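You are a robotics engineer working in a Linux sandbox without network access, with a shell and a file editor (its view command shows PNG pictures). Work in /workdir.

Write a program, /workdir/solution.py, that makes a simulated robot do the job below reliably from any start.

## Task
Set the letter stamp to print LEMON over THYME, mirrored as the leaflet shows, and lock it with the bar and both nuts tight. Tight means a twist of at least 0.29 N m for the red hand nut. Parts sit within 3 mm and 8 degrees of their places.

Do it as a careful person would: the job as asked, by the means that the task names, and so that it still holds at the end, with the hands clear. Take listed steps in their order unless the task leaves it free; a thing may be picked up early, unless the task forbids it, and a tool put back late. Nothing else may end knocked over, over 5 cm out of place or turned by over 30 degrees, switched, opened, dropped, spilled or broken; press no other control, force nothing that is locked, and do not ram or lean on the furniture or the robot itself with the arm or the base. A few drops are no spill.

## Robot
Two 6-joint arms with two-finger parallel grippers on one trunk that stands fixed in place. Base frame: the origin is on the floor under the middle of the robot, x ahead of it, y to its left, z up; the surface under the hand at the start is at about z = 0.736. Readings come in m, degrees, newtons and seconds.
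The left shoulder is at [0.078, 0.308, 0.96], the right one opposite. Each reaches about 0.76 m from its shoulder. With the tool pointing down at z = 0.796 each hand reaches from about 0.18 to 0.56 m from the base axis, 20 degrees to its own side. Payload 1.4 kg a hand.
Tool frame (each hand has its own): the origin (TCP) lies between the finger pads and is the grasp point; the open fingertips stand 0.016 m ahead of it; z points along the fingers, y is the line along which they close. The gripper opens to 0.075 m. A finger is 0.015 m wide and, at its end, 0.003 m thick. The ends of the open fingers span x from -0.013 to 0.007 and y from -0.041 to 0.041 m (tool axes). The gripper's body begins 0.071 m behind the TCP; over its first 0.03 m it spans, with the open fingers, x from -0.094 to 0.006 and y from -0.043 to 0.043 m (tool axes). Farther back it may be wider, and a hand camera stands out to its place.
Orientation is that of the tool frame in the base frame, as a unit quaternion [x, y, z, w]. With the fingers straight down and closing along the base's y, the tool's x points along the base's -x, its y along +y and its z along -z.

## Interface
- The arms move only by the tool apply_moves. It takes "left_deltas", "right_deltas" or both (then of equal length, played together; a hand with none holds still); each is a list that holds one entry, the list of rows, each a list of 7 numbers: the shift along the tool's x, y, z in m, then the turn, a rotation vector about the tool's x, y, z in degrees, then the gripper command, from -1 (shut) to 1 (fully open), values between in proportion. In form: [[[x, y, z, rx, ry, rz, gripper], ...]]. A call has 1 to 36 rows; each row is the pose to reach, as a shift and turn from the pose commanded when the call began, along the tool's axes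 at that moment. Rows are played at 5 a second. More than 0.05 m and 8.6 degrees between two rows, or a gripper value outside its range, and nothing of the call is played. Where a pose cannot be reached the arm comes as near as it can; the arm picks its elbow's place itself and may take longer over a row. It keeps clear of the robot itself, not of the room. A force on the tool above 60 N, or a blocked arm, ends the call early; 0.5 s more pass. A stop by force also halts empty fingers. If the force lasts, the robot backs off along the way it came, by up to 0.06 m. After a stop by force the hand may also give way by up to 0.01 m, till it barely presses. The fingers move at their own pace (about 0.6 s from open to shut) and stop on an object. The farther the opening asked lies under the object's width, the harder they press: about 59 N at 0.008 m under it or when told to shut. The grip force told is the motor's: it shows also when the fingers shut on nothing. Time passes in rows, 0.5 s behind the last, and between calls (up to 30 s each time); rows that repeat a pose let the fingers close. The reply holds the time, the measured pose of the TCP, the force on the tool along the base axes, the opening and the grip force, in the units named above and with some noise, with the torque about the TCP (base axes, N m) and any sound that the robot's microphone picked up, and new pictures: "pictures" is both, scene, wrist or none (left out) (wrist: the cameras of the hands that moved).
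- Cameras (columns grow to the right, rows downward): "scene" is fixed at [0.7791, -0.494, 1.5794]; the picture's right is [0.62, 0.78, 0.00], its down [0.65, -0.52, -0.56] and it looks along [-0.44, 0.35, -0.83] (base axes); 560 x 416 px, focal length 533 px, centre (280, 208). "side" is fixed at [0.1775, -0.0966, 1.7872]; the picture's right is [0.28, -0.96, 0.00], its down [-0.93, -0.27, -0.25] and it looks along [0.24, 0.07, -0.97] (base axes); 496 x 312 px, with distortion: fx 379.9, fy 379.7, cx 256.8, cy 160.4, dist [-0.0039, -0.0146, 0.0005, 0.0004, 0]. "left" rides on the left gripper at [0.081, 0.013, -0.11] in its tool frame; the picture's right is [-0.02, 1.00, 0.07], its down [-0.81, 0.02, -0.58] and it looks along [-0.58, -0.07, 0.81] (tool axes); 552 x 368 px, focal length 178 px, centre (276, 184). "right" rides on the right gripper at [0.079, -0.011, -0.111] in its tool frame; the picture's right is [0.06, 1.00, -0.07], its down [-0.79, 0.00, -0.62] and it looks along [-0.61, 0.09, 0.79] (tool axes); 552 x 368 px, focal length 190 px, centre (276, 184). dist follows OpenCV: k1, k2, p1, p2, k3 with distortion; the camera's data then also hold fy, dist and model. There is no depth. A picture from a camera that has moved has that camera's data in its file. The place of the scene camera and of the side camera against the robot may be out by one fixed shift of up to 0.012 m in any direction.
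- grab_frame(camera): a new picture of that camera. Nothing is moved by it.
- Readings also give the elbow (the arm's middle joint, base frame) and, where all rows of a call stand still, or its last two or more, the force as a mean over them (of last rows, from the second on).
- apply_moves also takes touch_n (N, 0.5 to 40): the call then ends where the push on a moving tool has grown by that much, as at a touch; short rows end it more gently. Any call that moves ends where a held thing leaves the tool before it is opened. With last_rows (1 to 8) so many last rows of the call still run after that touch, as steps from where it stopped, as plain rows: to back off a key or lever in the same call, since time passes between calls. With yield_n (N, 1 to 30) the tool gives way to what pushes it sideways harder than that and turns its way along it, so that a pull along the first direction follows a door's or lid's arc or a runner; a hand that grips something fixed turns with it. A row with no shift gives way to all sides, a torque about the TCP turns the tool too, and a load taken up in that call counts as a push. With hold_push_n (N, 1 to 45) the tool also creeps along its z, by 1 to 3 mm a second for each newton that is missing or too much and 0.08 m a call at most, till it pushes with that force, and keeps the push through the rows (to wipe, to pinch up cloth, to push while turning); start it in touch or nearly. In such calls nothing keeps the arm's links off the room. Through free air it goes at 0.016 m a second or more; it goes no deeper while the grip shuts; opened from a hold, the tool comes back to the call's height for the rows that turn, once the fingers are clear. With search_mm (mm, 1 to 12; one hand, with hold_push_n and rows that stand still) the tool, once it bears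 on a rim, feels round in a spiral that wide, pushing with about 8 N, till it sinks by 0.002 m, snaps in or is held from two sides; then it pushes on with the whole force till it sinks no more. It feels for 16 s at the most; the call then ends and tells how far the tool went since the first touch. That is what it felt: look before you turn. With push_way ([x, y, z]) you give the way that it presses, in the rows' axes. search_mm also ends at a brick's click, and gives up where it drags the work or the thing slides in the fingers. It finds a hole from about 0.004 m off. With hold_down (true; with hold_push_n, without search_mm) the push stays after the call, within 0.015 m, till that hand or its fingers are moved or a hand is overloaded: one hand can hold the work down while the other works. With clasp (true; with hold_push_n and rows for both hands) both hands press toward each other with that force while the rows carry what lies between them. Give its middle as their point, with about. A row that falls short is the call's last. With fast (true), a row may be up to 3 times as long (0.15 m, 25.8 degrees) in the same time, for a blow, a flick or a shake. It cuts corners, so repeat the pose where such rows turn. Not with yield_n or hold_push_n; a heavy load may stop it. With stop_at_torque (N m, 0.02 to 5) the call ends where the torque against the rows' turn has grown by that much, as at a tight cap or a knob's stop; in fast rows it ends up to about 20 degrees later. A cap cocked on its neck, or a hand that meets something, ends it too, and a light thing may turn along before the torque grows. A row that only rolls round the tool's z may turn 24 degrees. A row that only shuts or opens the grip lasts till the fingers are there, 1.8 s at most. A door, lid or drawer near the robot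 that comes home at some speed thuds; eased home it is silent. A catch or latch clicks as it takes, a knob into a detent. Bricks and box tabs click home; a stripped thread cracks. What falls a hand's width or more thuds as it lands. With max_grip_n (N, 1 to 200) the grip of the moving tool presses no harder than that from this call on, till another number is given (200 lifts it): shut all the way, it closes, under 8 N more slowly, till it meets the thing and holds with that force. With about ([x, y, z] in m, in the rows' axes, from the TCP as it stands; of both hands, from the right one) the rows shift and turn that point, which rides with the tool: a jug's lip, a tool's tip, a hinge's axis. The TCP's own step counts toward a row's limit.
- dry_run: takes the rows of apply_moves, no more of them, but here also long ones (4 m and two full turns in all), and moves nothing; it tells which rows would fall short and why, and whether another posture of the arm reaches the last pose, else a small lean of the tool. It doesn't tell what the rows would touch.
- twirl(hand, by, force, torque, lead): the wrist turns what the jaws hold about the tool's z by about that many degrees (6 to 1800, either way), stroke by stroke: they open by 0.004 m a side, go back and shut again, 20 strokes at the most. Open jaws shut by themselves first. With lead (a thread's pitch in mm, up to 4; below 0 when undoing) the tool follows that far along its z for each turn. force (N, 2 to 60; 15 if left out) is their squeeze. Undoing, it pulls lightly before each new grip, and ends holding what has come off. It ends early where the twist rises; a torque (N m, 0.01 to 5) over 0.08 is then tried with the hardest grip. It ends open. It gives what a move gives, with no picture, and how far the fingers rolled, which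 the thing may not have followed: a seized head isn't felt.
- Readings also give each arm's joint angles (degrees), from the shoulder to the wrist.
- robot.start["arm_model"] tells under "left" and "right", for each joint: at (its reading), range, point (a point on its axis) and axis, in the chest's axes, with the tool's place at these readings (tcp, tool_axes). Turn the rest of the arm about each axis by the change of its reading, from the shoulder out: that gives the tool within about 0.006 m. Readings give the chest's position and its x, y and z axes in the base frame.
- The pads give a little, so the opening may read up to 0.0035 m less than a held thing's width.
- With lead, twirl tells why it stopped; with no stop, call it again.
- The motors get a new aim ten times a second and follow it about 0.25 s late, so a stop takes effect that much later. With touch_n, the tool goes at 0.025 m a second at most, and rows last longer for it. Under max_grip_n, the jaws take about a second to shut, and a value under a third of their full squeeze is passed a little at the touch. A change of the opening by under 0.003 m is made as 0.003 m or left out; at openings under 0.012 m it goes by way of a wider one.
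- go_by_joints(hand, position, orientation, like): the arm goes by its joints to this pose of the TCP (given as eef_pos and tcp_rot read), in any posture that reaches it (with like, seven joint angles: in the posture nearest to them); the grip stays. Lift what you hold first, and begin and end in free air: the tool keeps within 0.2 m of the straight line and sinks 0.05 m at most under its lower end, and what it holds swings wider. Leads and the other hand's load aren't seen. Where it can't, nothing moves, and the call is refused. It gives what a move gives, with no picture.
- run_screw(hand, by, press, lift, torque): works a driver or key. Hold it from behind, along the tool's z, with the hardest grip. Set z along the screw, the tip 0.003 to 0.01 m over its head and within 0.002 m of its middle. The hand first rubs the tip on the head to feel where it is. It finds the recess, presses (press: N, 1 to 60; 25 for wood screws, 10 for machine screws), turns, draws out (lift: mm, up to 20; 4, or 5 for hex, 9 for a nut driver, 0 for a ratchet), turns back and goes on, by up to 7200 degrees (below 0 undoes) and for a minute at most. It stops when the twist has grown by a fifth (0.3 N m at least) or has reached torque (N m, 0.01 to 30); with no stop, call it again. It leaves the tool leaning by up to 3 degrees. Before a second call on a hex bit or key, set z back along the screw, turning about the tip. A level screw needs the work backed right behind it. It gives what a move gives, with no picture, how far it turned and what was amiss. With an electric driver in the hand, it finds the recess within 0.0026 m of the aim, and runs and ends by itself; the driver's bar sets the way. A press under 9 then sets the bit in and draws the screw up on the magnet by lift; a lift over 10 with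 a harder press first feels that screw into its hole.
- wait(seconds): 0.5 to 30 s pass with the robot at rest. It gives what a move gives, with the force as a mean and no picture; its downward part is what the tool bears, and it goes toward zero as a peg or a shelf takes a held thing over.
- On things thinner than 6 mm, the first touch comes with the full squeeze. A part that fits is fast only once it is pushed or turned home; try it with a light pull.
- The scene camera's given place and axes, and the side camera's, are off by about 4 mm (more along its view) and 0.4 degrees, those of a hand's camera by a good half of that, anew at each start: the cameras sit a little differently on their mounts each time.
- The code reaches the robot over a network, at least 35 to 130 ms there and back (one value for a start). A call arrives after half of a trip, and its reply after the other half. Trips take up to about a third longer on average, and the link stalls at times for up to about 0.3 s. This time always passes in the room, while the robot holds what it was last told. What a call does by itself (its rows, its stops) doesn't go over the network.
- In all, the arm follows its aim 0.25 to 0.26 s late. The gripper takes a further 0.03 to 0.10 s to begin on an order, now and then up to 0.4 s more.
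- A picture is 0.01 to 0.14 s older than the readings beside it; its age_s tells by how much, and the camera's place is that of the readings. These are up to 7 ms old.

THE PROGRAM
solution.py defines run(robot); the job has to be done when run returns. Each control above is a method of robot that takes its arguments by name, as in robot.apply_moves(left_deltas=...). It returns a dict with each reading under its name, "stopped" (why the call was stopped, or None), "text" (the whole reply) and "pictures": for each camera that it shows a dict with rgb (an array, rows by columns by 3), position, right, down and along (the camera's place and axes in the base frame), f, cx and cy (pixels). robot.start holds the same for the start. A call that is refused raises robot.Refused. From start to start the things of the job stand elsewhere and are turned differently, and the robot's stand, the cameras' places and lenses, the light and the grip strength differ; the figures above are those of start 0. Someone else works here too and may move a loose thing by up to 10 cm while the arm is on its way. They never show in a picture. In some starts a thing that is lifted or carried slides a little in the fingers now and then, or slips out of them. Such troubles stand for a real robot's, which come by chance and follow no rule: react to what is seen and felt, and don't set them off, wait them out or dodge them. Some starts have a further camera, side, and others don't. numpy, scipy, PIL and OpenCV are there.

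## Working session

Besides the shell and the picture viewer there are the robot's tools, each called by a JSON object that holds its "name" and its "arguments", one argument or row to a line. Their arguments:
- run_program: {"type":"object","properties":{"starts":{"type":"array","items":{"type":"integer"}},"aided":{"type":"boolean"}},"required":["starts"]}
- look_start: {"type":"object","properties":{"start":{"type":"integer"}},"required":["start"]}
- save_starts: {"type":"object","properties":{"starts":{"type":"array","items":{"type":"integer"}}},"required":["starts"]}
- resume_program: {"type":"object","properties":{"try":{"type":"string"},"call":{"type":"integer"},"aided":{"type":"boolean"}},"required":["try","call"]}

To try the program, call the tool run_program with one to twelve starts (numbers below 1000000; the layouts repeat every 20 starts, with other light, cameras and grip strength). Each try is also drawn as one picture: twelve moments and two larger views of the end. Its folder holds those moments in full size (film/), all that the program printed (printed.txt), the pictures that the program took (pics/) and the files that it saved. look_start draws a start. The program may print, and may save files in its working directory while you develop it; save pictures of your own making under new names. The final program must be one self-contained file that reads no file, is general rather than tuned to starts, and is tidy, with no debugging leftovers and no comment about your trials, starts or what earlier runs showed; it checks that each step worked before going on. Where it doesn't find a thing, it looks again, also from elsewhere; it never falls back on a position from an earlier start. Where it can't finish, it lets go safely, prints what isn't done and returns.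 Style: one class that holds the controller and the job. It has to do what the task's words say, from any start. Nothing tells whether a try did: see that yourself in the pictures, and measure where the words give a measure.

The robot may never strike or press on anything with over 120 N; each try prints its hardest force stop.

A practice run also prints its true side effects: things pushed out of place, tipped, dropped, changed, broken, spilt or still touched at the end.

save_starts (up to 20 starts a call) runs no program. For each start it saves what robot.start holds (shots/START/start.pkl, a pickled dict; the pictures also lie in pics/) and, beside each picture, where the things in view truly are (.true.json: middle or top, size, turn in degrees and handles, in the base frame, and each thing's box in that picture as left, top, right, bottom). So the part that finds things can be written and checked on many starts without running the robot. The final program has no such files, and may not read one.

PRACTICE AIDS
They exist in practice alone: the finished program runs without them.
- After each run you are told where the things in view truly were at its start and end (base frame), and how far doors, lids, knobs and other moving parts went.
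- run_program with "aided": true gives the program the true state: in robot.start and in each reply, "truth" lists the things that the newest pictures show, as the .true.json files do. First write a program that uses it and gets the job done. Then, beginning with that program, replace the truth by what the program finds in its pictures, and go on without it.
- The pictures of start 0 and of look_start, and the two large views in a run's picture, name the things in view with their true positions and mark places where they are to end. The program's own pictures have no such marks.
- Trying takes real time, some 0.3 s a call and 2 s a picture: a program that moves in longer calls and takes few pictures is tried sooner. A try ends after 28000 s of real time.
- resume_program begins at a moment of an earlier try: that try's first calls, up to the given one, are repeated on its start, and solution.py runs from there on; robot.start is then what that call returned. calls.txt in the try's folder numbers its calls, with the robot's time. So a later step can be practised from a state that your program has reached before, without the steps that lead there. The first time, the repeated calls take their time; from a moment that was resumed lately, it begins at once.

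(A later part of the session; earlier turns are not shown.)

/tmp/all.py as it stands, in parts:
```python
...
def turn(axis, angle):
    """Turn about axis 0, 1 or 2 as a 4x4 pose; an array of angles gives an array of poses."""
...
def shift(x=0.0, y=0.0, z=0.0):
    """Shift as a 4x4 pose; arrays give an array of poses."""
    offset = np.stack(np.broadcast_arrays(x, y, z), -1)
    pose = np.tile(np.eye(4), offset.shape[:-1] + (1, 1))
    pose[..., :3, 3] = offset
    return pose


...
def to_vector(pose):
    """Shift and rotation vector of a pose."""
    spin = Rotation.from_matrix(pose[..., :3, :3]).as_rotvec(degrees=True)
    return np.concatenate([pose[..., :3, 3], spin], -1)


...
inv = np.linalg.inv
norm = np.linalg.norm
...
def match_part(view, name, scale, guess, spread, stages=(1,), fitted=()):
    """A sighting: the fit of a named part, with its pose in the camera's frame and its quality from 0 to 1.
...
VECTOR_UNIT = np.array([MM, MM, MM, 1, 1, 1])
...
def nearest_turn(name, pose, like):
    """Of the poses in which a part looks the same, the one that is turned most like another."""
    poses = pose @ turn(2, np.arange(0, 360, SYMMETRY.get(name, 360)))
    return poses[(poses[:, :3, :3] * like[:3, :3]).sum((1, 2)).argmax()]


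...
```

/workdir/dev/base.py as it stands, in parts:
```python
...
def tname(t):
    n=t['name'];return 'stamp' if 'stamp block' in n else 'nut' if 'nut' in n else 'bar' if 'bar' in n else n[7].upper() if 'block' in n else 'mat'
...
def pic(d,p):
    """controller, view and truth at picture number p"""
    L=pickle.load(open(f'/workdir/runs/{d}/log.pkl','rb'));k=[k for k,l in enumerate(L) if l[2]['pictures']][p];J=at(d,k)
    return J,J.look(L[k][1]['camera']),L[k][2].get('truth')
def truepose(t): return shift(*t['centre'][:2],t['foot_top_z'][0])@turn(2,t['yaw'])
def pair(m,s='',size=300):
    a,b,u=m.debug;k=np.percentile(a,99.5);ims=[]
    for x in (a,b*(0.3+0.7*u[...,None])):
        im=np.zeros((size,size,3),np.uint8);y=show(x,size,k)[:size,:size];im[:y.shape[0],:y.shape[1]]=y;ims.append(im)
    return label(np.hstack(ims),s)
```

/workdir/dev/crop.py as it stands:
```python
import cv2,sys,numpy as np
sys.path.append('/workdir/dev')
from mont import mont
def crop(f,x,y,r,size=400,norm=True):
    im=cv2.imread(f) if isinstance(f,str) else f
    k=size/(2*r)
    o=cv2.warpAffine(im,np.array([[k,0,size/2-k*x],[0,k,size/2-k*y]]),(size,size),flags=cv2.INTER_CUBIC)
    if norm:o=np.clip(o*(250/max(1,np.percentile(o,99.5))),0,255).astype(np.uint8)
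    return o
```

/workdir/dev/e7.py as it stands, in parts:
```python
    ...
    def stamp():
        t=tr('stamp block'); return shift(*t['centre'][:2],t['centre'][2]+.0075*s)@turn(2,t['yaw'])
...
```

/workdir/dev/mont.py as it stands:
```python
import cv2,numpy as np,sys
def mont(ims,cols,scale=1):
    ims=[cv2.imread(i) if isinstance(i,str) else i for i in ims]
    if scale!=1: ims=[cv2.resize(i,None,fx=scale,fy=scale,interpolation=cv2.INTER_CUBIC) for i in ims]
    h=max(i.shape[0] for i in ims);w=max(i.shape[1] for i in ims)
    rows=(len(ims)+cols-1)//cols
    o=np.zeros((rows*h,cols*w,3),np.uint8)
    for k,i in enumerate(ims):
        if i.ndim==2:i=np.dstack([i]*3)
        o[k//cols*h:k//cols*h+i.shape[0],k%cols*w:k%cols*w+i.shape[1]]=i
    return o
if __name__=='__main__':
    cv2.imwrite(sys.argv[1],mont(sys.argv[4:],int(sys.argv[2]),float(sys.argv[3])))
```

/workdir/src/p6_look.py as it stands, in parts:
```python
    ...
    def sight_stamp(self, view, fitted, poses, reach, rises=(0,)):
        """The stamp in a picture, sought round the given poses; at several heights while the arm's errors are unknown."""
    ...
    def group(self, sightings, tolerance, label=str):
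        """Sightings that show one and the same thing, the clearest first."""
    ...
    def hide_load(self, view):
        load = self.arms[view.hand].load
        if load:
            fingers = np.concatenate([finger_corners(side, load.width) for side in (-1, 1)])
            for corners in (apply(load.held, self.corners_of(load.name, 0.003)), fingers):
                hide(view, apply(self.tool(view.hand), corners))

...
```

View /workdir/dev/a.png

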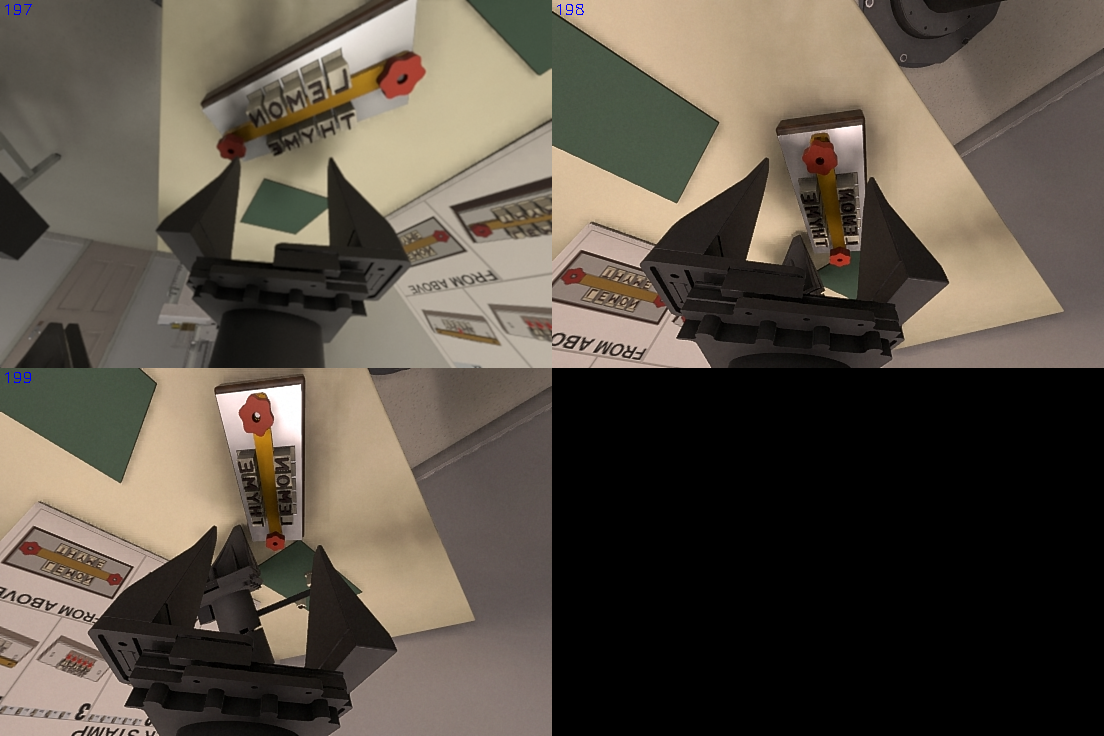

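```bash
cd /workdir && cat src/p3_vision.py; sed -n 60,123p src/p2_shapes.py
```

```text
# ---------------------------------------------------------------- pictures

LINEAR_LIGHT = ((np.arange(256) / 255) ** 2.2).astype(np.float32)
FAINT_EDGE = 0.02


def blur(image, sigma):
    return cv2.GaussianBlur(image, (0, 0), sigma).reshape(image.shape)


def disc(radius):
    return cv2.getStructuringElement(cv2.MORPH_ELLIPSE, (2 * radius + 1,) * 2)


def masked_blur(image, mask, sigma, elsewhere=None):
    """Local mean of a colour image over the pixels of the mask alone."""
    weight = mask.astype(np.float32)[..., None]
    return (blur(image * weight, sigma) + 0.01 * (image if elsewhere is None else elsewhere)) / (blur(weight, sigma) + 0.01)


def fill_in(image, mask, sigma):
    """The colours under the mask, carried out over the whole image."""
    overall = image[mask].mean(0) if mask.any() else image.mean((0, 1))
    return masked_blur(image, mask, sigma, masked_blur(image, mask, 3 * sigma, overall))


def correlation(a, b):
    if len(a) < 8:
        return 0.0
    a, b = a - a.mean(), b - b.mean()
    return float(a @ b / (norm(a) * norm(b) + 1e-9))


def edge_field(image, faint=0.0):
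    """The edges' directions at each pixel as vectors of the doubled angle; with `faint`, stronger edges all count alike."""
    across, down = (cv2.Scharr(image, -1, *way, scale=1 / 32).reshape(*image.shape[:2], -1) for way in ((1, 0), (0, 1)))
    field = np.dstack([(across**2 - down**2).mean(2), (2 * across * down).mean(2)])
    return field / ((across**2 + down**2).mean(2, keepdims=True) + faint**2) if faint else field


def edge_support(light, cover, mask):
    """Share of the edges of a drawn region along which the picture has edges too."""
    drawn = edge_field(cover)[mask]
    return float((drawn * edge_field(np.log(light + 0.004), FAINT_EDGE)[mask]).sum() / (norm(drawn, axis=1).sum() + 1e-6))


def camera_pose(picture):
    u, _, v = np.linalg.svd(np.array([picture["right"], picture["down"], picture["along"]]).T)
    pose = shift(*picture["position"])
    pose[:3, :3] = u @ v
    return pose


def make_view(picture, pose):
    """A picture in linear light, with its lens, its pose and the mask of what is not hidden."""
    lens = np.array([[picture["f"], 0, picture["cx"] - 0.5], [0, picture["f"], picture["cy"] - 0.5], [0, 0, 1]])
    light = blur(LINEAR_LIGHT[np.asarray(picture["rgb"])], 0.7)
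    return SimpleNamespace(light=light, lens=lens, pose=pose, clear=np.ones(light.shape[:2], np.uint8))


def altered(record, **changes):
    return SimpleNamespace(**{**vars(record), **changes})


def shrink(view, factor):
    if factor == 1:
        return view
    light = blur(view.light, 0.75 * factor)[::factor, ::factor]
    clear = cv2.erode(view.clear, disc(factor))[::factor, ::factor]
    return SimpleNamespace(light=light, clear=clear, pose=view.pose, lens=view.lens / [[factor], [factor], [1]])


def project(lens, points):
    """Pixels of points that are given in the camera's frame."""
    return (points / np.maximum(points[..., 2:], 0.005))[..., :2] * lens[0, 0] + lens[:2, 2]


def hide(view, corners):
    """Takes a convex body out of a view's mask."""
    hull = cv2.convexHull(np.round(project(view.lens, apply(inv(view.pose), corners))).astype(np.int32))
    cv2.fillConvexPoly(view.clear, hull, 0)
    cv2.polylines(view.clear, [hull], True, 0, 3)


def render(shape, pose, lens, size, fine):
    """Number of the face (from 1) at each pixel, on a grid `fine` times finer; pose is in the camera's frame."""
    eye = inv(pose)[:3, 3]
    corners = np.round(((project(lens, apply(pose, shape.points)) + 0.5) * fine - 0.5) * 16).astype(np.int32)
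    image = np.zeros((size[1] * fine, size[0] * fine), np.uint16)
    order = np.argsort(-abs(shape.levels - eye[2]), kind="stable")
    for k in order[(shape.normals @ eye > shape.offsets)[order]]:
        cv2.fillPoly(image, [corners[shape.first[k]:shape.first[k + 1]]], int(k) + 1, shift=4)
    return image


def compare(view, shape, pose, softness):
    """Renders a shape at a pose and compares it with the picture; None where too little of it is in view.

    The background is carried in from around the shape, and each shade gets the colour that suits the picture
    best. `slopes` tells how the rendering changes as the shape moves, bright areas bleed and edges soften.
    """
    pose = inv(view.pose) @ pose
    points = apply(pose, shape.points)
    corners = project(view.lens, points)
    low = np.maximum(corners.min(0).astype(int) - 8, 0)
    high = np.minimum(corners.max(0).astype(int) + 9, view.clear.shape[::-1])
    if (high - low).min() < 14 or points[:, 2].min() < 0.006:
        return None
    size, window = tuple((high - low).tolist()), np.s_[low[1]:high[1], low[0]:high[0]]
    light, clear, lens = view.light[window], view.clear[window] > 0, view.lens.copy()
    lens[:2, 2] -= low
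    fine = 7 if size[0] * size[1] < 10000 else 5
    faces = render(shape, pose, lens, size, fine)
    shades = np.append(0, shape.shade + 1).astype(np.uint8).take(faces)
    cover = np.dstack([cv2.resize(cv2.inRange(shades, k, k), size, interpolation=cv2.INTER_AREA)
                       for k in range(len(shape.colours) + 1)])
    near = cv2.dilate((cover[..., 0] < 200).astype(np.uint8), disc(2)) > 0
    used = near & clear
    if used.sum() < 40:
        return None

    cover = blur(cover.astype(np.float32) / 255, softness**0.5)
    behind = fill_in(light, clear & ~near, 1.5)
    gain = 1 / (np.maximum(masked_blur(light, clear, 3.0).mean(2, keepdims=True), 0.3 * light[used].mean()) + 0.003)
    known, largest = cover[..., :1] * behind, 1 + cover[..., 1:].sum((0, 1)).argmax()
    pure = cv2.erode(((cover[..., largest] > 0.9) & clear).astype(np.uint8), disc(1)) > 0
    if pure.sum() > 150:
        known = known + cover[..., [largest]] * (fill_in(light, pure, 3.0) - light[pure].mean(0))
    share, rest = (cover[..., 1:] * gain)[used], ((light - known) * gain)[used]
    ridge = 0.01 * gain.mean()**2
    colours = np.linalg.solve(share.T @ share + ridge * np.eye(share.shape[1]), share.T @ rest + ridge * light[used].mean(0))
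    dark = shape.colours.max(1) < 0.3
    body = np.average(colours[~dark], 0, share.sum(0)[~dark] + 1e-6).clip(0.001)
    colours[dark] = np.minimum(colours[dark], 0.35 * body.max())
    model = known + cover[..., 1:] @ np.maximum(colours, 0).astype(np.float32)
    error, contrast = (((image - masked_blur(image, used, 2.0)) * gain)[used] for image in (light - model, light - behind))

    face = faces[fine // 2::fine, fine // 2::fine].astype(int) - 1
    rays = np.dstack([*np.meshgrid(*map(np.arange, size)), np.ones(face.shape)]) @ inv(lens).T
    facing = np.minimum((rays * (shape.normals @ pose[:3, :3].T)[face]).sum(2), -1e-6)
    depth = np.where(face >= 0, (shape.offsets - shape.normals @ inv(pose)[:3, 3])[face] / facing, np.inf)
    depth = cv2.erode(depth.clip(points[:, 2].min(), points[:, 2].max()), disc(2))[used][:, None, None]
    rays = rays[used][:, None]
    across, down = ((cv2.Scharr(model, -1, *way, scale=1 / 32) * gain)[used] for way in ((1, 0), (0, 1)))
    push = np.dstack([-across, -down, across * rays[..., 0] + down * rays[..., 1]]) * lens[0, 0] / depth
    twist = np.cross(rays * depth - pose[:3, 3], push)
    slopes = np.dstack([push @ view.pose[:3, :3].T * MM, np.radians(twist @ view.pose[:3, :3].T),
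                        np.hypot(across, down), (cv2.Laplacian(model, -1) * gain)[used]])
    marks = used & (cover[..., 1:][..., dark].sum(2) > 0.05) & (cover[..., 0] < 0.15)
    detail = correlation(light[marks].sum(1), model[marks].sum(1))
    compare.debug = (light, model, used)  #dev
    return SimpleNamespace(error=error, contrast=contrast, slopes=slopes.reshape(-1, 8), seen=used.sum() / near.sum(),
                           detail=detail, tint=np.log(body[::2] / body[1]), outline=edge_support(light, cover[..., 0], clear),
                           strokes=edge_support(light, cover[..., 1:][..., dark].sum(2), clear))


def fit(view, shape, guess, spread, stages=(1,), steps=7):
    """Moves a shape until its rendering matches the picture, which is first shrunk by each factor of `stages`.

    `spread` is how far the guess may be off, in mm and degrees along the axes of the view's frame. The result
    holds the pose, the share of the local contrast that it explains, and how firmly the picture fixes the pose.
    """
    result = SimpleNamespace(pose=guess, score=0.0, firmness=np.zeros((6, 6)), seen=0.0, detail=0.0, outline=0.0, strokes=0.0, tint=np.zeros(2))
    prior, moved = np.diag(np.append(1 / np.square(spread), [0, 0])), np.zeros(8)
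    for factor in stages:
        small, softness = shrink(view, factor), 0.9
        for _ in range(steps * factor):
            match = compare(small, shape, result.pose, softness)
            if match is None:
                result.score = 0.0
                break
            misfit = (match.error**2).mean(1)
            weight = np.repeat(1 / (1 + misfit / (8 * misfit.mean() + 1e-9)), 3) / (30 * misfit.mean() + 1e-4)
            normal = match.slopes.T @ (match.slopes * weight[:, None]) + np.diag([0] * 6 + [10, 10])
            step = np.linalg.solve(normal + prior, match.slopes.T @ (match.error.ravel() * weight) - prior @ moved)
            moved += step
            softness = np.clip(softness + 2 * step[7], 0.45, 1.6)
            result.pose = (shift(*guess[:3, 3]) @ from_vector(moved[:6] * [MM, MM, MM, 1, 1, 1])
                           @ shift(*-guess[:3, 3]) @ guess)
            unexplained = match.error.ravel() - match.slopes[:, 6:] @ step[6:].clip(-0.25, 0.25)
            result.score = max(0.0, 1 - (unexplained**2).sum() / ((match.contrast**2).sum() + 1e-9))
            result.firmness = normal[:6, :6] - normal[:6, 6:] @ inv(normal[6:, 6:]) @ normal[6:, :6]
            result.seen, result.detail, result.tint = match.seen, match.detail, match.tint
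            result.outline, result.strokes = match.outline, match.strokes
            result.debug = compare.debug  #dev
            if step[:6] @ result.firmness @ step[:6] < 0.1 / factor:
                break
    return result


def sample(view, places):
    """A picture's colours and mask at a table of points."""
    pixels = project(view.lens, apply(inv(view.pose), places)).astype(np.float32)
    light = cv2.remap(view.light, pixels, None, cv2.INTER_LINEAR, borderMode=cv2.BORDER_REPLICATE)
    return light + 0.002, cv2.remap(view.clear, pixels, None, cv2.INTER_NEAREST) > 0


def plan_view(view, centre, reach, cell):
    """The picture laid on the level plane through `centre`: colours, mask and the place of each cell."""
    steps = np.arange(-round(reach / cell), round(reach / cell) + 1) * cell
    places = np.dstack(np.meshgrid(steps, -steps) + (np.zeros((len(steps),) * 2),)) + centre
    return *sample(view, places), places


def plan_sketch(shape, pose, centre, eye, count, cell, ground=0.9):
    """What plan_view would show of a shape on a plain ground, seen from `eye`."""
    offset = (eye - centre) / cell
    lens = np.array([[offset[2], 0, count + offset[0]], [0, offset[2], count - offset[1]], [0, 0, 1]])
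    size = (2 * count + 1,) * 2
    faces = render(shape, inv(shift(*eye) @ turn(0, 180)) @ pose, lens, size, 4)
    colours = np.vstack([(ground,) * 3, shape.colours[shape.shade]]).astype(np.float32)
    return blur(cv2.resize(colours.take(faces, 0), size, interpolation=cv2.INTER_AREA), 0.9)


def peaks(scores, least, radius, count):
    rows, columns = np.nonzero((scores > least) & (scores == cv2.dilate(scores, disc(radius))))
    return sorted(zip(rows, columns), key=lambda at: -scores[at])[:count]


def seek(view, shape, poses, height, reach, cell, count=1, by_edges=False):
    """Rough poses: each of `poses` is slid over the level plane at `height`, by up to `reach`."""
    def tones(light, clear):
        tone = np.log(light) @ np.float32([[0, 1, 0], [0.6, -1, -1], [0, 0, 1]])
        return (tone - masked_blur(tone, clear, 4.0)) * clear[..., None]

    centre = np.array([*poses[:, :2, 3].mean(0), height])
    half = int(norm(carry_points(poses, shape.points)[..., :2] - centre[:2], axis=2).max() / cell) + 7
    light, clear, places = plan_view(view, centre, reach + half * cell, cell)
    image, scores = edge_field(np.log(light), FAINT_EDGE) * clear[..., None] if by_edges else tones(light, clear), []
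    for pose in poses:
        sketch = plan_sketch(shape, pose, centre, view.pose[:3, 3], half, cell, 4.0 if by_edges else 0.9)
        if by_edges:
            pattern = edge_field(np.log(sketch))
            scores.append(cv2.matchTemplate(image, pattern, cv2.TM_CCORR) / (norm(pattern, axis=2).sum() + 1e-6))
        else:
            pattern = tones(sketch, np.ones(sketch.shape[:2], bool))
            covered = cv2.dilate((abs(sketch - 0.9).max(2) > 0.05).astype(np.float32), disc(4))
            energy = cv2.matchTemplate((image**2).sum(2) + 0.02, covered, cv2.TM_CCORR)
            scores.append(cv2.matchTemplate(image, pattern, cv2.TM_CCORR) / np.sqrt(energy) / (norm(pattern) + 1e-6))
    best, scores = np.argmax(scores, 0), np.max(scores, 0)
    return [(scores[at], shift(*places[half:, half:][at] - centre) @ poses[best[at]]) for at in peaks(scores, 0.25, 5, count)]


@lru_cache(maxsize=None)
def letter_patterns():
    """Every letter at every turn, as seen from straight above."""
    keys = list(product(STROKES, range(0, 360, 12)))
    top = np.array([0, 0, SIZE["block"][2] * MM])
    patterns = np.sqrt([plan_sketch(shape_of(letter, 1.0), turn(2, yaw), top, top * 100, 8, MM).mean(2)[disc(8) > 0]
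                        for letter, yaw in keys])
    patterns -= patterns.mean(1, keepdims=True)
    return keys, patterns / norm(patterns, axis=1, keepdims=True)


def seek_letters(view, centre, reach, scale):
    """For each spot round `centre` (on the table) that looks like an upright block, its likeliest letters and poses."""
    rise = np.array([0, 0, (STEM + 1) * scale * MM])
    light, clear, places = plan_view(view, centre + rise, reach + 0.01, scale * MM)
    grey = np.sqrt(light.mean(2))
    strokes = blur(1 - grey / cv2.morphologyEx(grey, cv2.MORPH_CLOSE, disc(5)), 3.0)
    sight = places - view.pose[:3, 3]
    steep = norm(sight[..., :2], axis=2) < -1.6 * sight[..., 2]
    inside = cv2.erode(clear.astype(np.uint8), disc(8), borderValue=0) > 0
    rows, columns = np.nonzero((strokes > 0.035) & steep & inside)
    windows = np.lib.stride_tricks.sliding_window_view(grey, (17, 17))[rows - 8, columns - 8][:, disc(8) > 0]
    windows = windows - windows.mean(1, keepdims=True)
    keys, patterns = letter_patterns()
    match = (windows / (norm(windows, axis=1, keepdims=True) + 1e-6)) @ patterns.T
    scores, index = np.zeros(grey.shape, np.float32), np.zeros(grey.shape, int)
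    scores[rows, columns], index[rows, columns] = match.max(1), np.arange(len(rows))
    spots = []
    for row, column in peaks(scores, 0.6, 8, 25):
        around = np.s_[row - 3:row + 4, column - 3:column + 4]
        local = match[index[around].ravel()] * (scores[around].reshape(-1, 1) > 0)
        by_turn = local.max(0).reshape(len(STROKES), -1)
        by_turn = (by_turn * (by_turn >= ndimage.maximum_filter1d(by_turn, 5, mode="wrap"))).ravel()
        spots.append([(keys[k][0], shift(*places[around].reshape(-1, 3)[local[:, k].argmax()] - rise) @ turn(2, keys[k][1]))
                      for k in np.argsort(-by_turn)[:4] if by_turn[k] > by_turn.max() - 0.15])
    return spots


def lying_poses(centre, scale):
    """A block that has fallen on either of its sides at `centre`, at every turn."""
    length, width, height = np.multiply(SIZE["block"], scale * MM)
    sides = [shift(-height / 2, 0, length / 2) @ turn(1, 90), shift(0, height / 2, 0.55 * width) @ turn(0, 100)]
    return [shift(*centre) @ turn(2, np.arange(0, 360, 15)) @ side for side in sides]


def sight(view, kind, centre, reach, scale, doubt=0.1):
    """All upright blocks, lying blocks ("?"), nuts or bars that a picture shows within `reach` of a point under them.

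    `doubt` is how many degrees the camera's tilt may be off.
    """
    def guesses(poses, height, cell, count):
        found = seek(view, shape_of(kind, scale), poses, centre[2] + height * scale * MM, reach, cell, count, kind == "?")
        return [[(kind, pose)] for likeness, pose in found if likeness > 0.45]

    def judged(name, pose):
        match = match_part(view, name, scale, pose, (6, 6, 2 * doubt, doubt, doubt, 10))
        edges = match.outline if name in SIZE else match.strokes * max(match.outline, 0)**0.5
        return altered(match, quality=match.quality * np.clip(edges / (0.45 if name in STROKES else 0.6), 0, 1)**2)

    if kind == "block":
        spots = seek_letters(view, centre, reach, scale)
    elif kind == "?":
        spots = [spot for poses in lying_poses(centre, scale) for spot in guesses(poses, SIZE["block"][0], 0.0012, 8)]
    else:
        step, cell = (15, 0.0015) if kind == "nut" else (5, 0.003)
        spots = guesses(shift(*centre) @ turn(2, np.arange(0, SYMMETRY[kind], step)), SIZE[kind][2], cell, 4)
    sightings = []
    for likeliest, *others in spots:
        matches = [judged(*likeliest)]
        matches += [judged(*other) for other in others if matches[0].score > 0.3]
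        sightings.append(max(matches, key=lambda match: match.quality))
    return [sighting for sighting in sightings if sighting.quality > (0.35 if kind == "block" else 0.5)]


def align_ends(view, pose, scale):
    """Slides the pose of the bar along its length until the ends that are in view lie where its colour ends."""
    length, _, height = np.multiply(SIZE["bar"], scale * MM)
    steps, eye, slides = np.arange(-40, 41) * 0.5 * MM, (inv(pose) @ view.pose)[0, 3], []
    for end in (-1, 1):
        points = np.stack(grid(end * (length / 2 + steps), [-4 * MM, 4 * MM], [height * (end * eye < length / 2)]), 1)
        light, clear = sample(view, apply(pose, points).reshape(-1, 2, 3))
        profile = light.mean(1)
        yellow = np.log(profile[:, 0] / profile[:, 2])
        rough = np.cumsum((yellow - np.median(yellow[-20:])).clip(0, 0.7) - 0.35).argmax()
        near = abs(steps - steps[rough]) < 4 * MM
        if clear.any(1)[near].all() and 4 < rough < len(steps) - 5:
            slides.append(end * np.average(steps, weights=near * norm(np.gradient(profile, axis=0), axis=1)**2 + 1e-15))
    return pose @ shift(np.mean(slides or 0))


def match_part(view, name, scale, guess, spread, stages=(1,), fitted=()):
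    """A sighting: the fit of a named part, with its pose in the camera's frame and its quality from 0 to 1.

    The bar gleams unevenly, so it is fitted by its hue alone.
    """
    shape = shape_of(name, scale, fitted)
    if name == "bar":
        hues = altered(view, light=0.5 * (view.light + 1e-4) / (view.light.max(2, keepdims=True) + 1e-4))
        pose = align_ends(view, fit(hues, shape, guess, spread, (4, 2, 1), 3).pose, scale)
        match = fit(hues, shape, pose, [0.01] * 6, (2,))
    else:
        match = fit(view, shape, guess, spread, stages)
    least, most = TINT[kind_of(name)]
    quality = match.score * (match.detail if name in STROKES else 0.9) * ((match.tint > least) & (match.tint < most)).all()
    return altered(match, name=name, view=view, scale=scale, local=inv(view.pose) @ match.pose, quality=quality)


def mosaic(views, centre, cell, measure):
    """Median over the views of a measure that is taken on the logarithm of their plan views, and the cells' places."""
    plans = []
    for view in views:
        light, clear, places = plan_view(view, centre, 0.5, cell)
        ahead, values = apply(inv(view.pose), places), np.atleast_3d(measure(np.log(light)))
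        clear = (cv2.erode(clear.astype(np.uint8), disc(2)) > 0) & (norm(ahead, axis=2) < 0.48) & (ahead[..., 2] > 0.05)
        plans.append(np.ma.masked_array(values, np.broadcast_to(~clear[..., None], values.shape)))
    return np.ma.median(np.ma.stack(plans), 0).filled(0).squeeze(), places


def standing_out(tone):
    """How much each cell differs from its surroundings; straight edges don't count."""
    levels = (255 + 40 * tone).clip(0, 255).astype(np.uint8)
    return blur(cv2.absdiff(levels, cv2.medianBlur(levels, 15)).max(2) / 40, 1.0).clip(0, 1)


def shows_letter(view, letter, pose, scale):
    """Whether the top of a block in about that pose reads as this letter, the right way up, rather than as another."""
    def likeness(name, yaw):
        sketch = plan_sketch(shape_of(name, 1.0), turn(2, yaw), top, (inv(pose) @ view.pose)[:3, 3] / scale, 7, MM)
        return cv2.matchTemplate(np.sqrt(light.mean(2)), np.sqrt(sketch[:, 1:-1].mean(2)), cv2.TM_CCOEFF_NORMED).max()

    top = np.array([0, 0, (STEM + 1) * MM])
    light, clear, _ = plan_view(altered(view, pose=inv(pose) @ view.pose), top * scale, 0.009 * scale, scale * MM)
    return clear[3:-3, 3:-3].all() and likeness(letter, 0) > max(0.6, *(likeness(*key) for key in product(STROKES, (0, 180)))) - 0.08
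        "stamp": [(-1, -1), (1, 1)]}


def layers_of(name):
    """A part as layers from the bottom up: outlines, lower and upper height, material."""
    length, width, height = SIZE[kind_of(name)]
    if name == "stamp":
        pockets = [rectangle(14.6, 25.0, k * PITCH, y) for k in range(-2, 3) for y in ROWS.values()]
        plate, floor = [rectangle(172.0, 72.0)], PLATE - POCKET_DEPTH
        return [([rectangle(length, width)], 0, floor, "wood"), (plate, floor, PLATE, "rim"),
                (plate, PLATE, PLATE, "steel"), (pockets, PLATE, PLATE, "hole")]
    if name == "bar":
        outline = rectangle(length - 8, width - 8).repeat(3, 0) + circle(4.2) @ turn(2, -15)[:2, :2]
        return [([outline], 0, height, "brass")]
    if name == "nut":
        lobes = circle(12.75 - 1.25 * np.cos(np.arange(36) * np.pi / 3), count=36)
        return [([circle(8.0)], 0, 3, "red"), ([lobes], 3, height, "red"), ([circle(3.5)], height, height, "hole")]
    return [([rectangle(length, width)], 0, FOOT, "cream"), ([rectangle(*STEM_SIZE)], FOOT, STEM, "cream"),
            (letter_outlines(name), STEM, height, "ink")]


def kind_of(name):
    """Blocks are named by their letter, or "?" while it is unread; other parts by their kind."""
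    return name if name in SIZE else "block"


def build_shape(layers, scale):
    """Flat faces of a stack of layers; faces of one material that look the same way share a shade."""
    faces, shades = [], {}
    for outlines, low, high, material in layers:
        for outline in outlines if high > low else ():
            for a, b in zip(outline, np.roll(outline, -1, 0)):
                normal = np.array([b[1] - a[1], a[0] - b[0], 0]) / norm(b - a)
                way = "top" if material == "ink" else round(heading(normal) / 90) % 4
                faces.append(([(*a, low), (*b, low), (*b, high), (*a, high)], normal, (material, way), (low + high) / 2))
        for outline in outlines:
            faces.append(([(*p, high) for p in outline], (0, 0, 1), (material, "top"), (low + high) / 2))
            if low == 0:
                faces.append(([(*p, low) for p in outline], (0, 0, -1), (material, "bottom"), high / 2))
    corners, normals, keys, levels = zip(*faces)
    shade = np.array([shades.setdefault(key, len(shades)) for key in keys])
    points, first = np.concatenate(corners) * scale * MM, np.cumsum([0] + [len(c) for c in corners])
    colours = np.array([np.multiply(COLOUR[material], 1.0 if way == "top" else 0.55) for material, way in shades])
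    return SimpleNamespace(points=points, first=first, normals=np.array(normals, float), shade=shade, colours=colours,
                           offsets=(points[first[:-1]] * normals).sum(1), levels=np.array(levels) * scale * MM)


@lru_cache(maxsize=None)
def shape_of(name, scale, fitted=()):
    """Shape of a part, with the parts (name, x, y, z) that have been fitted to it."""
    stack = {}
    for part, x, y, z in ((name, 0, 0, 0),) + fitted:
        for outlines, low, high, material in layers_of(part):
            low, high = (max(h + z, PLATE) if z else h for h in (low, high))
            stack.setdefault((low, high, material), []).extend(outline + [x, y] for outline in outlines)
    return build_shape([(outlines, *key) for key, outlines in stack.items()], scale)


def finger_corners(side, opening):
    """Corners of one wedge-shaped finger in the tool frame."""
    sections = [(16, -5, 6, 3), (0, -19, 7, 6), (-67, -70, 15, 28)]
    return np.array([(x * MM, side * (opening / 2 + y * MM), z * MM)
                     for z, back, front, thick in sections for x in (back, front) for y in (0, thick)])
```

```bash
cd /workdir && cat dev/base.py; sed -n 1,59p src/p2_shapes.py; cat dev/rec.py
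```

```text
import os;os.environ['OMP_NUM_THREADS']='1';os.environ['OPENBLAS_NUM_THREADS']='1'
import glob,pickle,sys,time
_s=''.join(open(_f).read() for _f in sorted(glob.glob('/workdir/src/p*.py')));open('/tmp/all.py','w').write(_s);exec(compile(_s,'/tmp/all.py','exec'))
sys.path.append('/workdir/dev')
from mont import mont
from crop import crop
cv2.setNumThreads(1)
np.set_printoptions(precision=2,suppress=True,linewidth=200)
def meas(o,h):
    T=shift(*o[h+'_eef_pos']);T[:3,:3]=Rotation.from_quat(o[h+'_tcp_rot']).as_matrix();return T
def show(l,size=None,m=None):
    im=(255*(l/(m or np.percentile(l,99.5))).clip(0,1)**(1/2.2)).astype(np.uint8)[...,::-1]
    if size: k=size/max(im.shape);im=cv2.resize(im,None,fx=k,fy=k,interpolation=cv2.INTER_CUBIC)
    return np.ascontiguousarray(im)
def tname(t):
    n=t['name'];return 'stamp' if 'stamp block' in n else 'nut' if 'nut' in n else 'bar' if 'bar' in n else n[7].upper() if 'block' in n else 'mat'
def label(im,s): cv2.putText(im,s,(2,12),0,.42,(255,0,0),1);return im
class End(BaseException): pass
class Replay:
    class Refused(Exception): pass
    def __init__(s,d,stop=None):
        s.d=d if '/' in d else '/workdir/runs/'+d;s.log=pickle.load(open(s.d+'/log.pkl','rb'))[:stop];s.k=0;s.np=-1;s.N=sorted({int(os.path.basename(f).split('_')[0]) for f in glob.glob(s.d+'/pics/*.png')});s.start=s.next('start',{})
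    def next(s,n,kw):
        if s.k>=len(s.log): raise End('log ended')
        m,k,o=s.log[s.k]
        if m!=n or set(k)!=set(kw) or k.get('camera')!=kw.get('camera'): raise End(f'diverged at {s.k}: {m} {list(k)} vs {n} {list(kw)}')
        s.k+=1;o=dict(o)
        if o['pictures']:
            s.np+=1;o['pictures']={c:dict(p,rgb=cv2.imread(f'{s.d}/pics/{s.N[s.np]:03d}_{c}.png')[...,::-1]) for c,p in o['pictures'].items()}
        return o
    def __getattr__(s,n): return lambda **kw:s.next(n,kw)
QUIET=False
def note(*a):
    if not QUIET: print(*[np.round(x,2).tolist() if isinstance(x,(float,np.ndarray,np.floating)) else x for x in a])
def versus(*a): return ''
def keep(*a): pass
def snap(*a): pass
def restore(*a): return False
def seated(*a): return ''
def states(d):
    F=open(f'/workdir/runs/{d}/states.pkl','rb');S=[]
    try:
        while 1:S.append(pickle.load(F))
    except EOFError: return S
def at(d,call):
    """controller with the last state kept before that call, whose next robot call is number `call`"""
    J=StampSetter.__new__(StampSetter);vars(J).update([s for c,s in states(d) if c<call][-1]);R=J.robot=Replay(d)
    R.k=call;R.np=sum(bool(l[2]['pictures']) for l in R.log[:call])-1;J.reply=[l[2] for l in R.log[:call] if l[0]!='grab_frame'][-1];return J
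def pic(d,p):
    """controller, view and truth at picture number p"""
    L=pickle.load(open(f'/workdir/runs/{d}/log.pkl','rb'));k=[k for k,l in enumerate(L) if l[2]['pictures']][p];J=at(d,k)
    return J,J.look(L[k][1]['camera']),L[k][2].get('truth')
def truepose(t): return shift(*t['centre'][:2],t['foot_top_z'][0])@turn(2,t['yaw'])
def pair(m,s='',size=300):
    a,b,u=m.debug;k=np.percentile(a,99.5);ims=[]
    for x in (a,b*(0.3+0.7*u[...,None])):
        im=np.zeros((size,size,3),np.uint8);y=show(x,size,k)[:size,:size];im[:y.shape[0],:y.shape[1]]=y;ims.append(im)
    return label(np.hstack(ims),s)

# ---------------------------------------------------------------- the parts' shapes

MM = 0.001
PLATE, STUD, POCKET_DEPTH, PITCH, ROW, STUD_X = 32.0, 17.0, 8.0, 16.5, 17.0, 72.0
FOOT, STEM, STEM_SIZE = 8.0, 30.5, (13.6, 15.8)
SIZE = {"block": (13.6, 24.0, 33.0), "nut": (25.2, 25.2, 13.0), "bar": (167.6, 16.2, 8.0),
        "stamp": (180.0, 80.0, PLATE)}
MAT, THREAD = 4.0, 0.8
ROWS = {"LEMON": ROW, "THYME": -ROW}
SYMMETRY = {"nut": 60, "bar": 180, "stamp": 180, "O": 180, "N": 180, "H": 180, "?": 180}

# Name and place on the stamp of each part, in the leaflet's order; mirrored, the words run from right to left.
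TYPE_SEATS = [(letter, (2 - k) * PITCH, y, PLATE - POCKET_DEPTH) for word, y in ROWS.items() for k, letter in enumerate(word)]
BAR_SEAT = ("bar", 0.0, 0.0, PLATE)
SEATS = TYPE_SEATS + [BAR_SEAT] + [("nut", x, 0.0, PLATE + SIZE["bar"][2]) for x in (STUD_X, -STUD_X)]


def rectangle(length, width, x=0.0, y=0.0):
    return np.array([(1, 1), (-1, 1), (-1, -1), (1, -1)]) * [length / 2, width / 2] + [x, y]


def circle(radius, x=0.0, count=12):
    angle = np.linspace(0, 2 * np.pi, count, endpoint=False)
    return np.stack([x + radius * np.cos(angle), radius * np.sin(angle)], 1)


# The strokes of each letter as it prints; the type carries their mirror image.
STROKES = {
    "L": [[(-1, 1), (-1, -1), (0.9, -1)]],
    "E": [[(1, 1), (-1, 1), (-1, -1), (1, -1)], [(-1, 0), (0.5, 0)]],
    "M": [[(-1, -1), (-1, 1), (0, -0.3), (1, 1), (1, -1)]],
    "O": [circle(1.0)[np.arange(13) % 12]],
    "N": [[(-1, -1), (-1, 1), (1, -1), (1, 1)]],
    "T": [[(-1, 1), (1, 1)], [(0, 1), (0, -1)]],
    "H": [[(-1, 1), (-1, -1)], [(1, 1), (1, -1)], [(-1, 0), (1, 0)]],
    "Y": [[(-1, 1), (0, -0.1), (1, 1)], [(0, -0.1), (0, -1)]],
    "A": [[(-1, -1), (0, 1), (1, -1)], [(-0.7, -0.4), (0.7, -0.4)]],
    "R": [[(-1, -1), (-1, 1), (0.6, 1), (1, 0.5), (0.6, 0), (-1, 0)], [(0, 0), (1, -1)]],
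}
LETTER_SPAN, STROKE_WIDTH, STROKE_END = (4.25, 5.65), 1.9, 0.6


def letter_outlines(letter):
    outlines = []
    for line in STROKES.get(letter, STROKES["O"]):
        points = np.array(line) * LETTER_SPAN * [-1, 1]
            stroke = rectangle(norm(b - a) + 2 * STROKE_END, STROKE_WIDTH)
            outlines.append(stroke @ turn(2, heading(b - a))[:2, :2].T + (a + b) / 2)
    return outlines


# Colours against the table's, in linear light.
COLOUR = {"cream": (1.0, 1.0, 1.0), "ink": (0.08, 0.06, 0.07), "wood": (0.12, 0.06, 0.05), "steel": (1.0, 1.1, 1.7),
          "brass": (0.9, 0.5, 0.06), "red": (0.8, 0.08, 0.1), "hole": (0.06, 0.04, 0.04), "rim": (0.25, 0.2, 0.2)}

# Least and most that a part's red and blue may be against its green, as logarithms.
TINT = {"block": [(-0.35, -0.95), (0.65, 0.25)], "nut": [(1.1, -3), (5, 2)], "bar": [(-0.2, -4), (1.3, -0.7)],


# ---- development recorder
import pickle as _pk, traceback as _tb, time as _time, zlib as _zl
_run=run
class _Rec:
    def __init__(s,r): s.r=r;s.start=r.start;s.Refused=r.Refused;s.log=[];s.add('start',{},r.start)
    def add(s,n,kw,o):
        o=dict(o);o['pictures']={c:dict(p,rgb=_zl.crc32(np.ascontiguousarray(p['rgb']).tobytes())) for c,p in (o.get('pictures') or {}).items()};s.log.append((n,kw,o))
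    def __getattr__(s,n):
        def f(**kw):
            o=getattr(s.r,n)(**kw);s.add(n,kw,o);return o
        return f
_notes=[]
def note(*a):
    _notes.append(f"[{len(_R.log)-1} p{sum(bool(l[2]['pictures']) for l in _R.log)-1} {[l[2]['t'] for l in _R.log if 't' in l[2]][-1]:.0f}s] "+' '.join(_fmt(x) for x in a))
def run(robot):
    global _R
    _R=_Rec(robot);t0=_time.process_time()
    try: _run(_R)
    except Exception: _notes.append(_tb.format_exc());print(_notes[-1][-120:])
    finally:
        note('cpu',_time.process_time()-t0)
        _pk.dump(_R.log,open('log.pkl','wb'));open('notes.txt','w').write('\n'.join(_notes)+'\n')
def tname(t):
    n=t['name'];return 'stamp' if 'stamp block' in n else 'nut' if 'nut' in n else 'bar' if 'bar' in n else n[7].upper() if 'block' in n else 'mat'
def versus(J,th,back=None):
    c=J.middle_of(th);L=[l[2]['truth'] for l in _R.log if l[2].get('truth') and l[2]['pictures']];T=sum(L[-1:] if th.checked else L,[])
    T=[t for t in T if tname(t)!='mat']
    if not T: return ''
    t=min(T,key=lambda t:norm(c[:2]-t['centre'][:2]));e=(c-t['centre'])*1000
    if norm(e[:2])>25: return '(FALSE)'
    return '('+('' if tname(t)==th.name else '!'+tname(t)+' ')+f"{e[0]:.0f},{e[1]:.0f},{e[2]:.0f};{wrap(heading(th.pose[:,0])-t['yaw'],SYMMETRY.get(th.name,360)):.0f}"+(f";T{t['tilt']}" if t['tilt'] else '')+')'
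_snaps=[]
def snap(m,tag):
    if hasattr(m,'debug'):
        _snaps.append((len(_R.log)-1,f'{tag} {m.name} {m.score:.2f}',m.debug[0].astype(np.float16),m.debug[1].astype(np.float16)));_pk.dump(_snaps[-1],open('snaps.pkl','ab'))
def keep(J):
    note('keep');_pk.dump((len(_R.log)-1,{k:v for k,v in vars(J).items() if k not in('robot','reply','views')}),open('states.pkl','ab'))
    open('notes.txt','w').write('\n'.join(_notes)+'\n')
def restore(J):
    if '_STATE' not in globals(): return False
    import base64;vars(J).update(_pk.loads(_zl.decompress(base64.b64decode(_STATE))));[vars(a).setdefault("failed_grasps",[]) for a in J.arms.values()];return True
def seated(J,seat):
    T=[l[2]['truth'] for l in _R.log if l[2].get('truth')][-1:];T=sum(T,[]);S=[t for t in T if tname(t)=='stamp']
    if not S: return ''
    s=S[0];y=heading(J.stamp.pose[:,0]);P=shift(*s['centre'][:2],s['foot_top_z'][0])@turn(2,y+wrap(s['yaw']-y,180))@shift(*np.multiply(seat[1:],s['size'][0]/180))
    C=[(apply(inv(P),t['centre'])*1000-[0,0,J.size_of(seat[0])[2]*500],wrap(t['yaw']-heading(P[:,0])),t['tilt']) for t in T if tname(t)==seat[0]]
    if not C: return 'unseen'
    e,y,t=min(C,key=lambda c:norm(c[0]));return f'true {e.round(1).tolist()} yaw {y:.0f} tilt {t}'
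def _fmt(x,n=2):
    if isinstance(x,(float,np.floating)): return f'{round(float(x),n):g}'
    if isinstance(x,(list,tuple,np.ndarray)) and np.ndim(np.array(x,object)): return '['+' '.join(_fmt(y,1 if isinstance(y,(float,np.floating)) and abs(y)>1 else 2) for y in x)+']'
    return str(x)
SPY=True
def spy(J,hand,seat):
    if not SPY or 'truth' not in J.reply: return ''
    T=J.robot.grab_frame(camera=hand)['truth'];return seated(J,seat)+str([(t['yaw'],t['tilt']) for t in T if tname(t)=='stamp'])+str([(tname(t),t['tilt']) for t in T if t['tilt']>2 and len(tname(t))==1])
```

```bash
cd /workdir && cat > dev/t50.py <<'E'
exec(open('/workdir/dev/base.py').read())
ims=[]
for d,p in [(a.split(':')[0],int(a.split(':')[1])) for a in sys.argv[1:]]:
    J,v,T=pic(d,p)
    s=[t for t in T if tname(t)=='stamp'][0]
    J.hide_load(v)
    P=nearest_turn('stamp',truepose(s),J.stamp.pose)
    m=match_part(v,'stamp',J.scale,P,[8,8,2,.4,.4,4],(2,1),J.fitted)
    print(d,p,J.scale,s['size'],m.score,m.outline,m.strokes,m.detail,m.seen,to_vector(inv(P)@m.pose)/VECTOR_UNIT)
    ims.append(pair(m,f'{p} {m.score:.2f}',400))
cv2.imwrite('/workdir/dev/a.png',mont(ims,1))
E
python3 dev/t50.py 038_start9:198 038_start9:199; for s in 8 9 10 11 12 13 15; do echo $s; grep -h "  stamp \[" runs/038_start$s/notes.txt | python3 -c "
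import sys,re,numpy as np
q=[max(map(float,re.search(r'stamp \[(.*?)\]',l).group(1).split())) for l in sys.stdin]
n=len(q);print(n,[np.round(np.percentile(q[i*n//4:(i+1)*n//4],[0,10,50]),2).tolist() for i in range(4)])"; done
```

```text
038_start9 198 1.0459644849155236 [0.191, 0.085, 0.052] 0.4467064138857939 0.7996949553489685 0.7495325803756714 0.9178199768066406 0.9115233373226193 [-9.54  7.68  4.67  0.34 -0.49 -0.62]
038_start9 199 1.0459644849155236 [0.191, 0.085, 0.052] 0.2988390351028165 0.7972086668014526 0.7903759479522705 0.9083312749862671 1.0 [-6.64  7.87  5.88 -0.19 -0.59 -0.56]
8
76 [[0.58, 0.69, 0.76], [0.45, 0.47, 0.62], [0.47, 0.51, 0.6], [0.52, 0.56, 0.66]]
9
56 [[0.67, 0.7, 0.79], [0.25, 0.52, 0.66], [0.55, 0.56, 0.64], [0.21, 0.31, 0.58]]
10
149 [[0.53, 0.6, 0.76], [0.51, 0.59, 0.64], [0.57, 0.58, 0.61], [0.5, 0.57, 0.62]]
11
97 [[0.6, 0.71, 0.78], [0.45, 0.57, 0.65], [0.62, 0.63, 0.66], [0.55, 0.58, 0.66]]
12
134 [[0.59, 0.6, 0.73], [0.53, 0.62, 0.68], [0.65, 0.66, 0.68], [0.51, 0.6, 0.8]]
13
37 [[0.72, 0.74, 0.78], [0.52, 0.57, 0.74], [0.56, 0.57, 0.6], [0.56, 0.57, 0.62]]
15
74 [[0.44, 0.64, 0.76], [0.34, 0.45, 0.66], [0.56, 0.61, 0.66], [0.53, 0.62, 0.8]]
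```

View /workdir/dev/a.png

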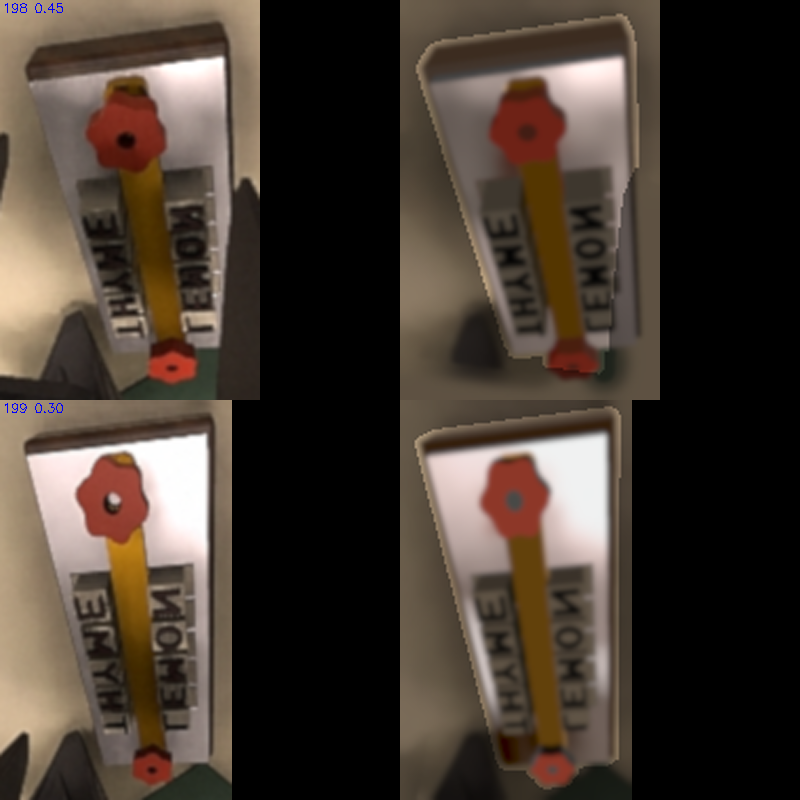

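```bash
cd /workdir && cat > dev/t51.py <<'E'
exec(open('/workdir/dev/base.py').read())
import re
rng=np.random.default_rng(0)
for s in (8,9,11,15):
    d=f'038_start{s}';P=[]
    for l in open(f'/workdir/runs/{d}/notes.txt'):
        m=re.match(r'\[\d+ p(\d+) .*  stamp \[(.*?)\]',l)
        if m and max(map(float,m.group(2).split()))<0.47: P.append(int(m.group(1)))
    for p in P[:6]:
        J,v,T=pic(d,p)
        s=[t for t in T if tname(t)=='stamp']
        if not s: print(d,p,'unseen');continue
        G=nearest_turn('stamp',truepose(s[0]),J.stamp.pose)
        f=[match_part(v,'stamp',J.scale,G,[8,8,2,.4,.4,4],(2,1),J.fitted)]+J.sight_stamp(v,J.fitted,G@turn(2,[-5,0,5]),.03)
        m=max(f,key=lambda m:m.quality)
        W=[]
        for k in range(4):
            w=match_part(v,'stamp',J.scale,G@shift(*rng.choice([-1,1],2)*[[.017,0],[0,.03],[.05,.05],[.06,0]][k]),[8,8,2,.4,.4,4],(2,1),J.fitted)
            if norm((w.pose-m.pose)[:3,3])>.005: W.append((round(w.quality,2),round(w.outline,2),round(w.strokes,2)))
        print(d,p,len(J.fitted),np.array([m.quality,m.outline,m.strokes,m.seen]),np.array(W).tolist())
E
python3 dev/t51.py 2>&1 | sed 's/\([0-9]\.[0-9][0-9]\)[0-9]*/\1/g'
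```

```text
038_start8 162 10 [0.29 0.7  0.68 0.99] [[0.19, 0.72, 0.35], [0.05, 0.07, 0.02], [0.12, 0.19, 0.17], [0.14, 0.46, 0.39]]
038_start8 163 10 [0.3  0.71 0.7  0.98] [[0.02, 0.35, 0.36], [0.0, 0.11, 0.17], [0.03, 0.09, 0.09], [0.12, 0.44, 0.29]]
038_start9 109 6 [ 0.08 -0.02  0.06  0.99] [[0.09, 0.0, -0.02], [0.01, -0.04, -0.04], [0.02, -0.05, 0.03], [0.01, -0.03, 0.0]]
038_start9 166 12 [0.21 0.84 0.79 1.  ] [[0.04, 0.58, 0.27], [0.0, 0.15, 0.03], [0.0, -0.2, -0.02], [0.02, 0.13, 0.04]]
038_start9 167 12 [0.46 0.78 0.77 1.  ] [[0.27, 0.42, 0.49], [0.02, 0.17, -0.01], [0.0, 0.05, 0.19], [0.33, 0.27, 0.3]]
038_start9 197 13 [0.46 0.69 0.82 1.  ] [[0.13, 0.48, 0.37], [0.06, 0.13, 0.08], [0.0, -0.1, -0.01], [0.19, 0.14, 0.23]]
038_start9 198 13 [0.4  0.8  0.75 0.91] [[0.0, 0.48, 0.35], [0.15, 0.13, 0.1], [0.0, -0.08, -0.05], [0.07, 0.3, 0.07]]
038_start9 199 13 [0.27 0.8  0.79 1.  ] [[0.0, 0.59, 0.41], [0.02, 0.23, 0.09], [0.02, 0.1, 0.02], [0.13, 0.46, 0.27]]
038_start11 111 6 [0.04 0.62 0.38 0.89] [[0.19, 0.62, 0.31], [0.05, 0.13, 0.06], [0.0, -0.03, -0.02], [0.12, 0.49, 0.39]]
038_start15 63 1 [0.32 0.42 0.34 1.  ] [[0.23, 0.49, 0.39], [0.15, 0.18, 0.14], [0.0, -0.03, -0.05], [0.04, 0.15, 0.28]]
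038_start15 95 5 [0.33 0.86 0.78 0.81] [[0.24, 0.55, 0.31], [0.11, 0.19, 0.22], [0.0, -0.04, -0.06], [0.0, 0.14, 0.05]]
038_start15 97 5 [0.39 0.79 0.81 0.98] [[0.17, 0.49, 0.31], [0.11, -0.01, 0.1], [0.01, -0.06, -0.08], [0.02, 0.43, 0.12]]
038_start15 105 6 [0.38 0.81 0.82 0.98] [[0.13, 0.13, 0.11], [0.0, 0.1, 0.01], [0.11, 0.33, 0.21]]
038_start15 131 8 [0.42 0.82 0.84 1.  ] [[0.19, 0.72, 0.42], [0.01, 0.11, 0.05], [0.03, -0.02, 0.01], [0.1, 0.55, 0.25]]
```

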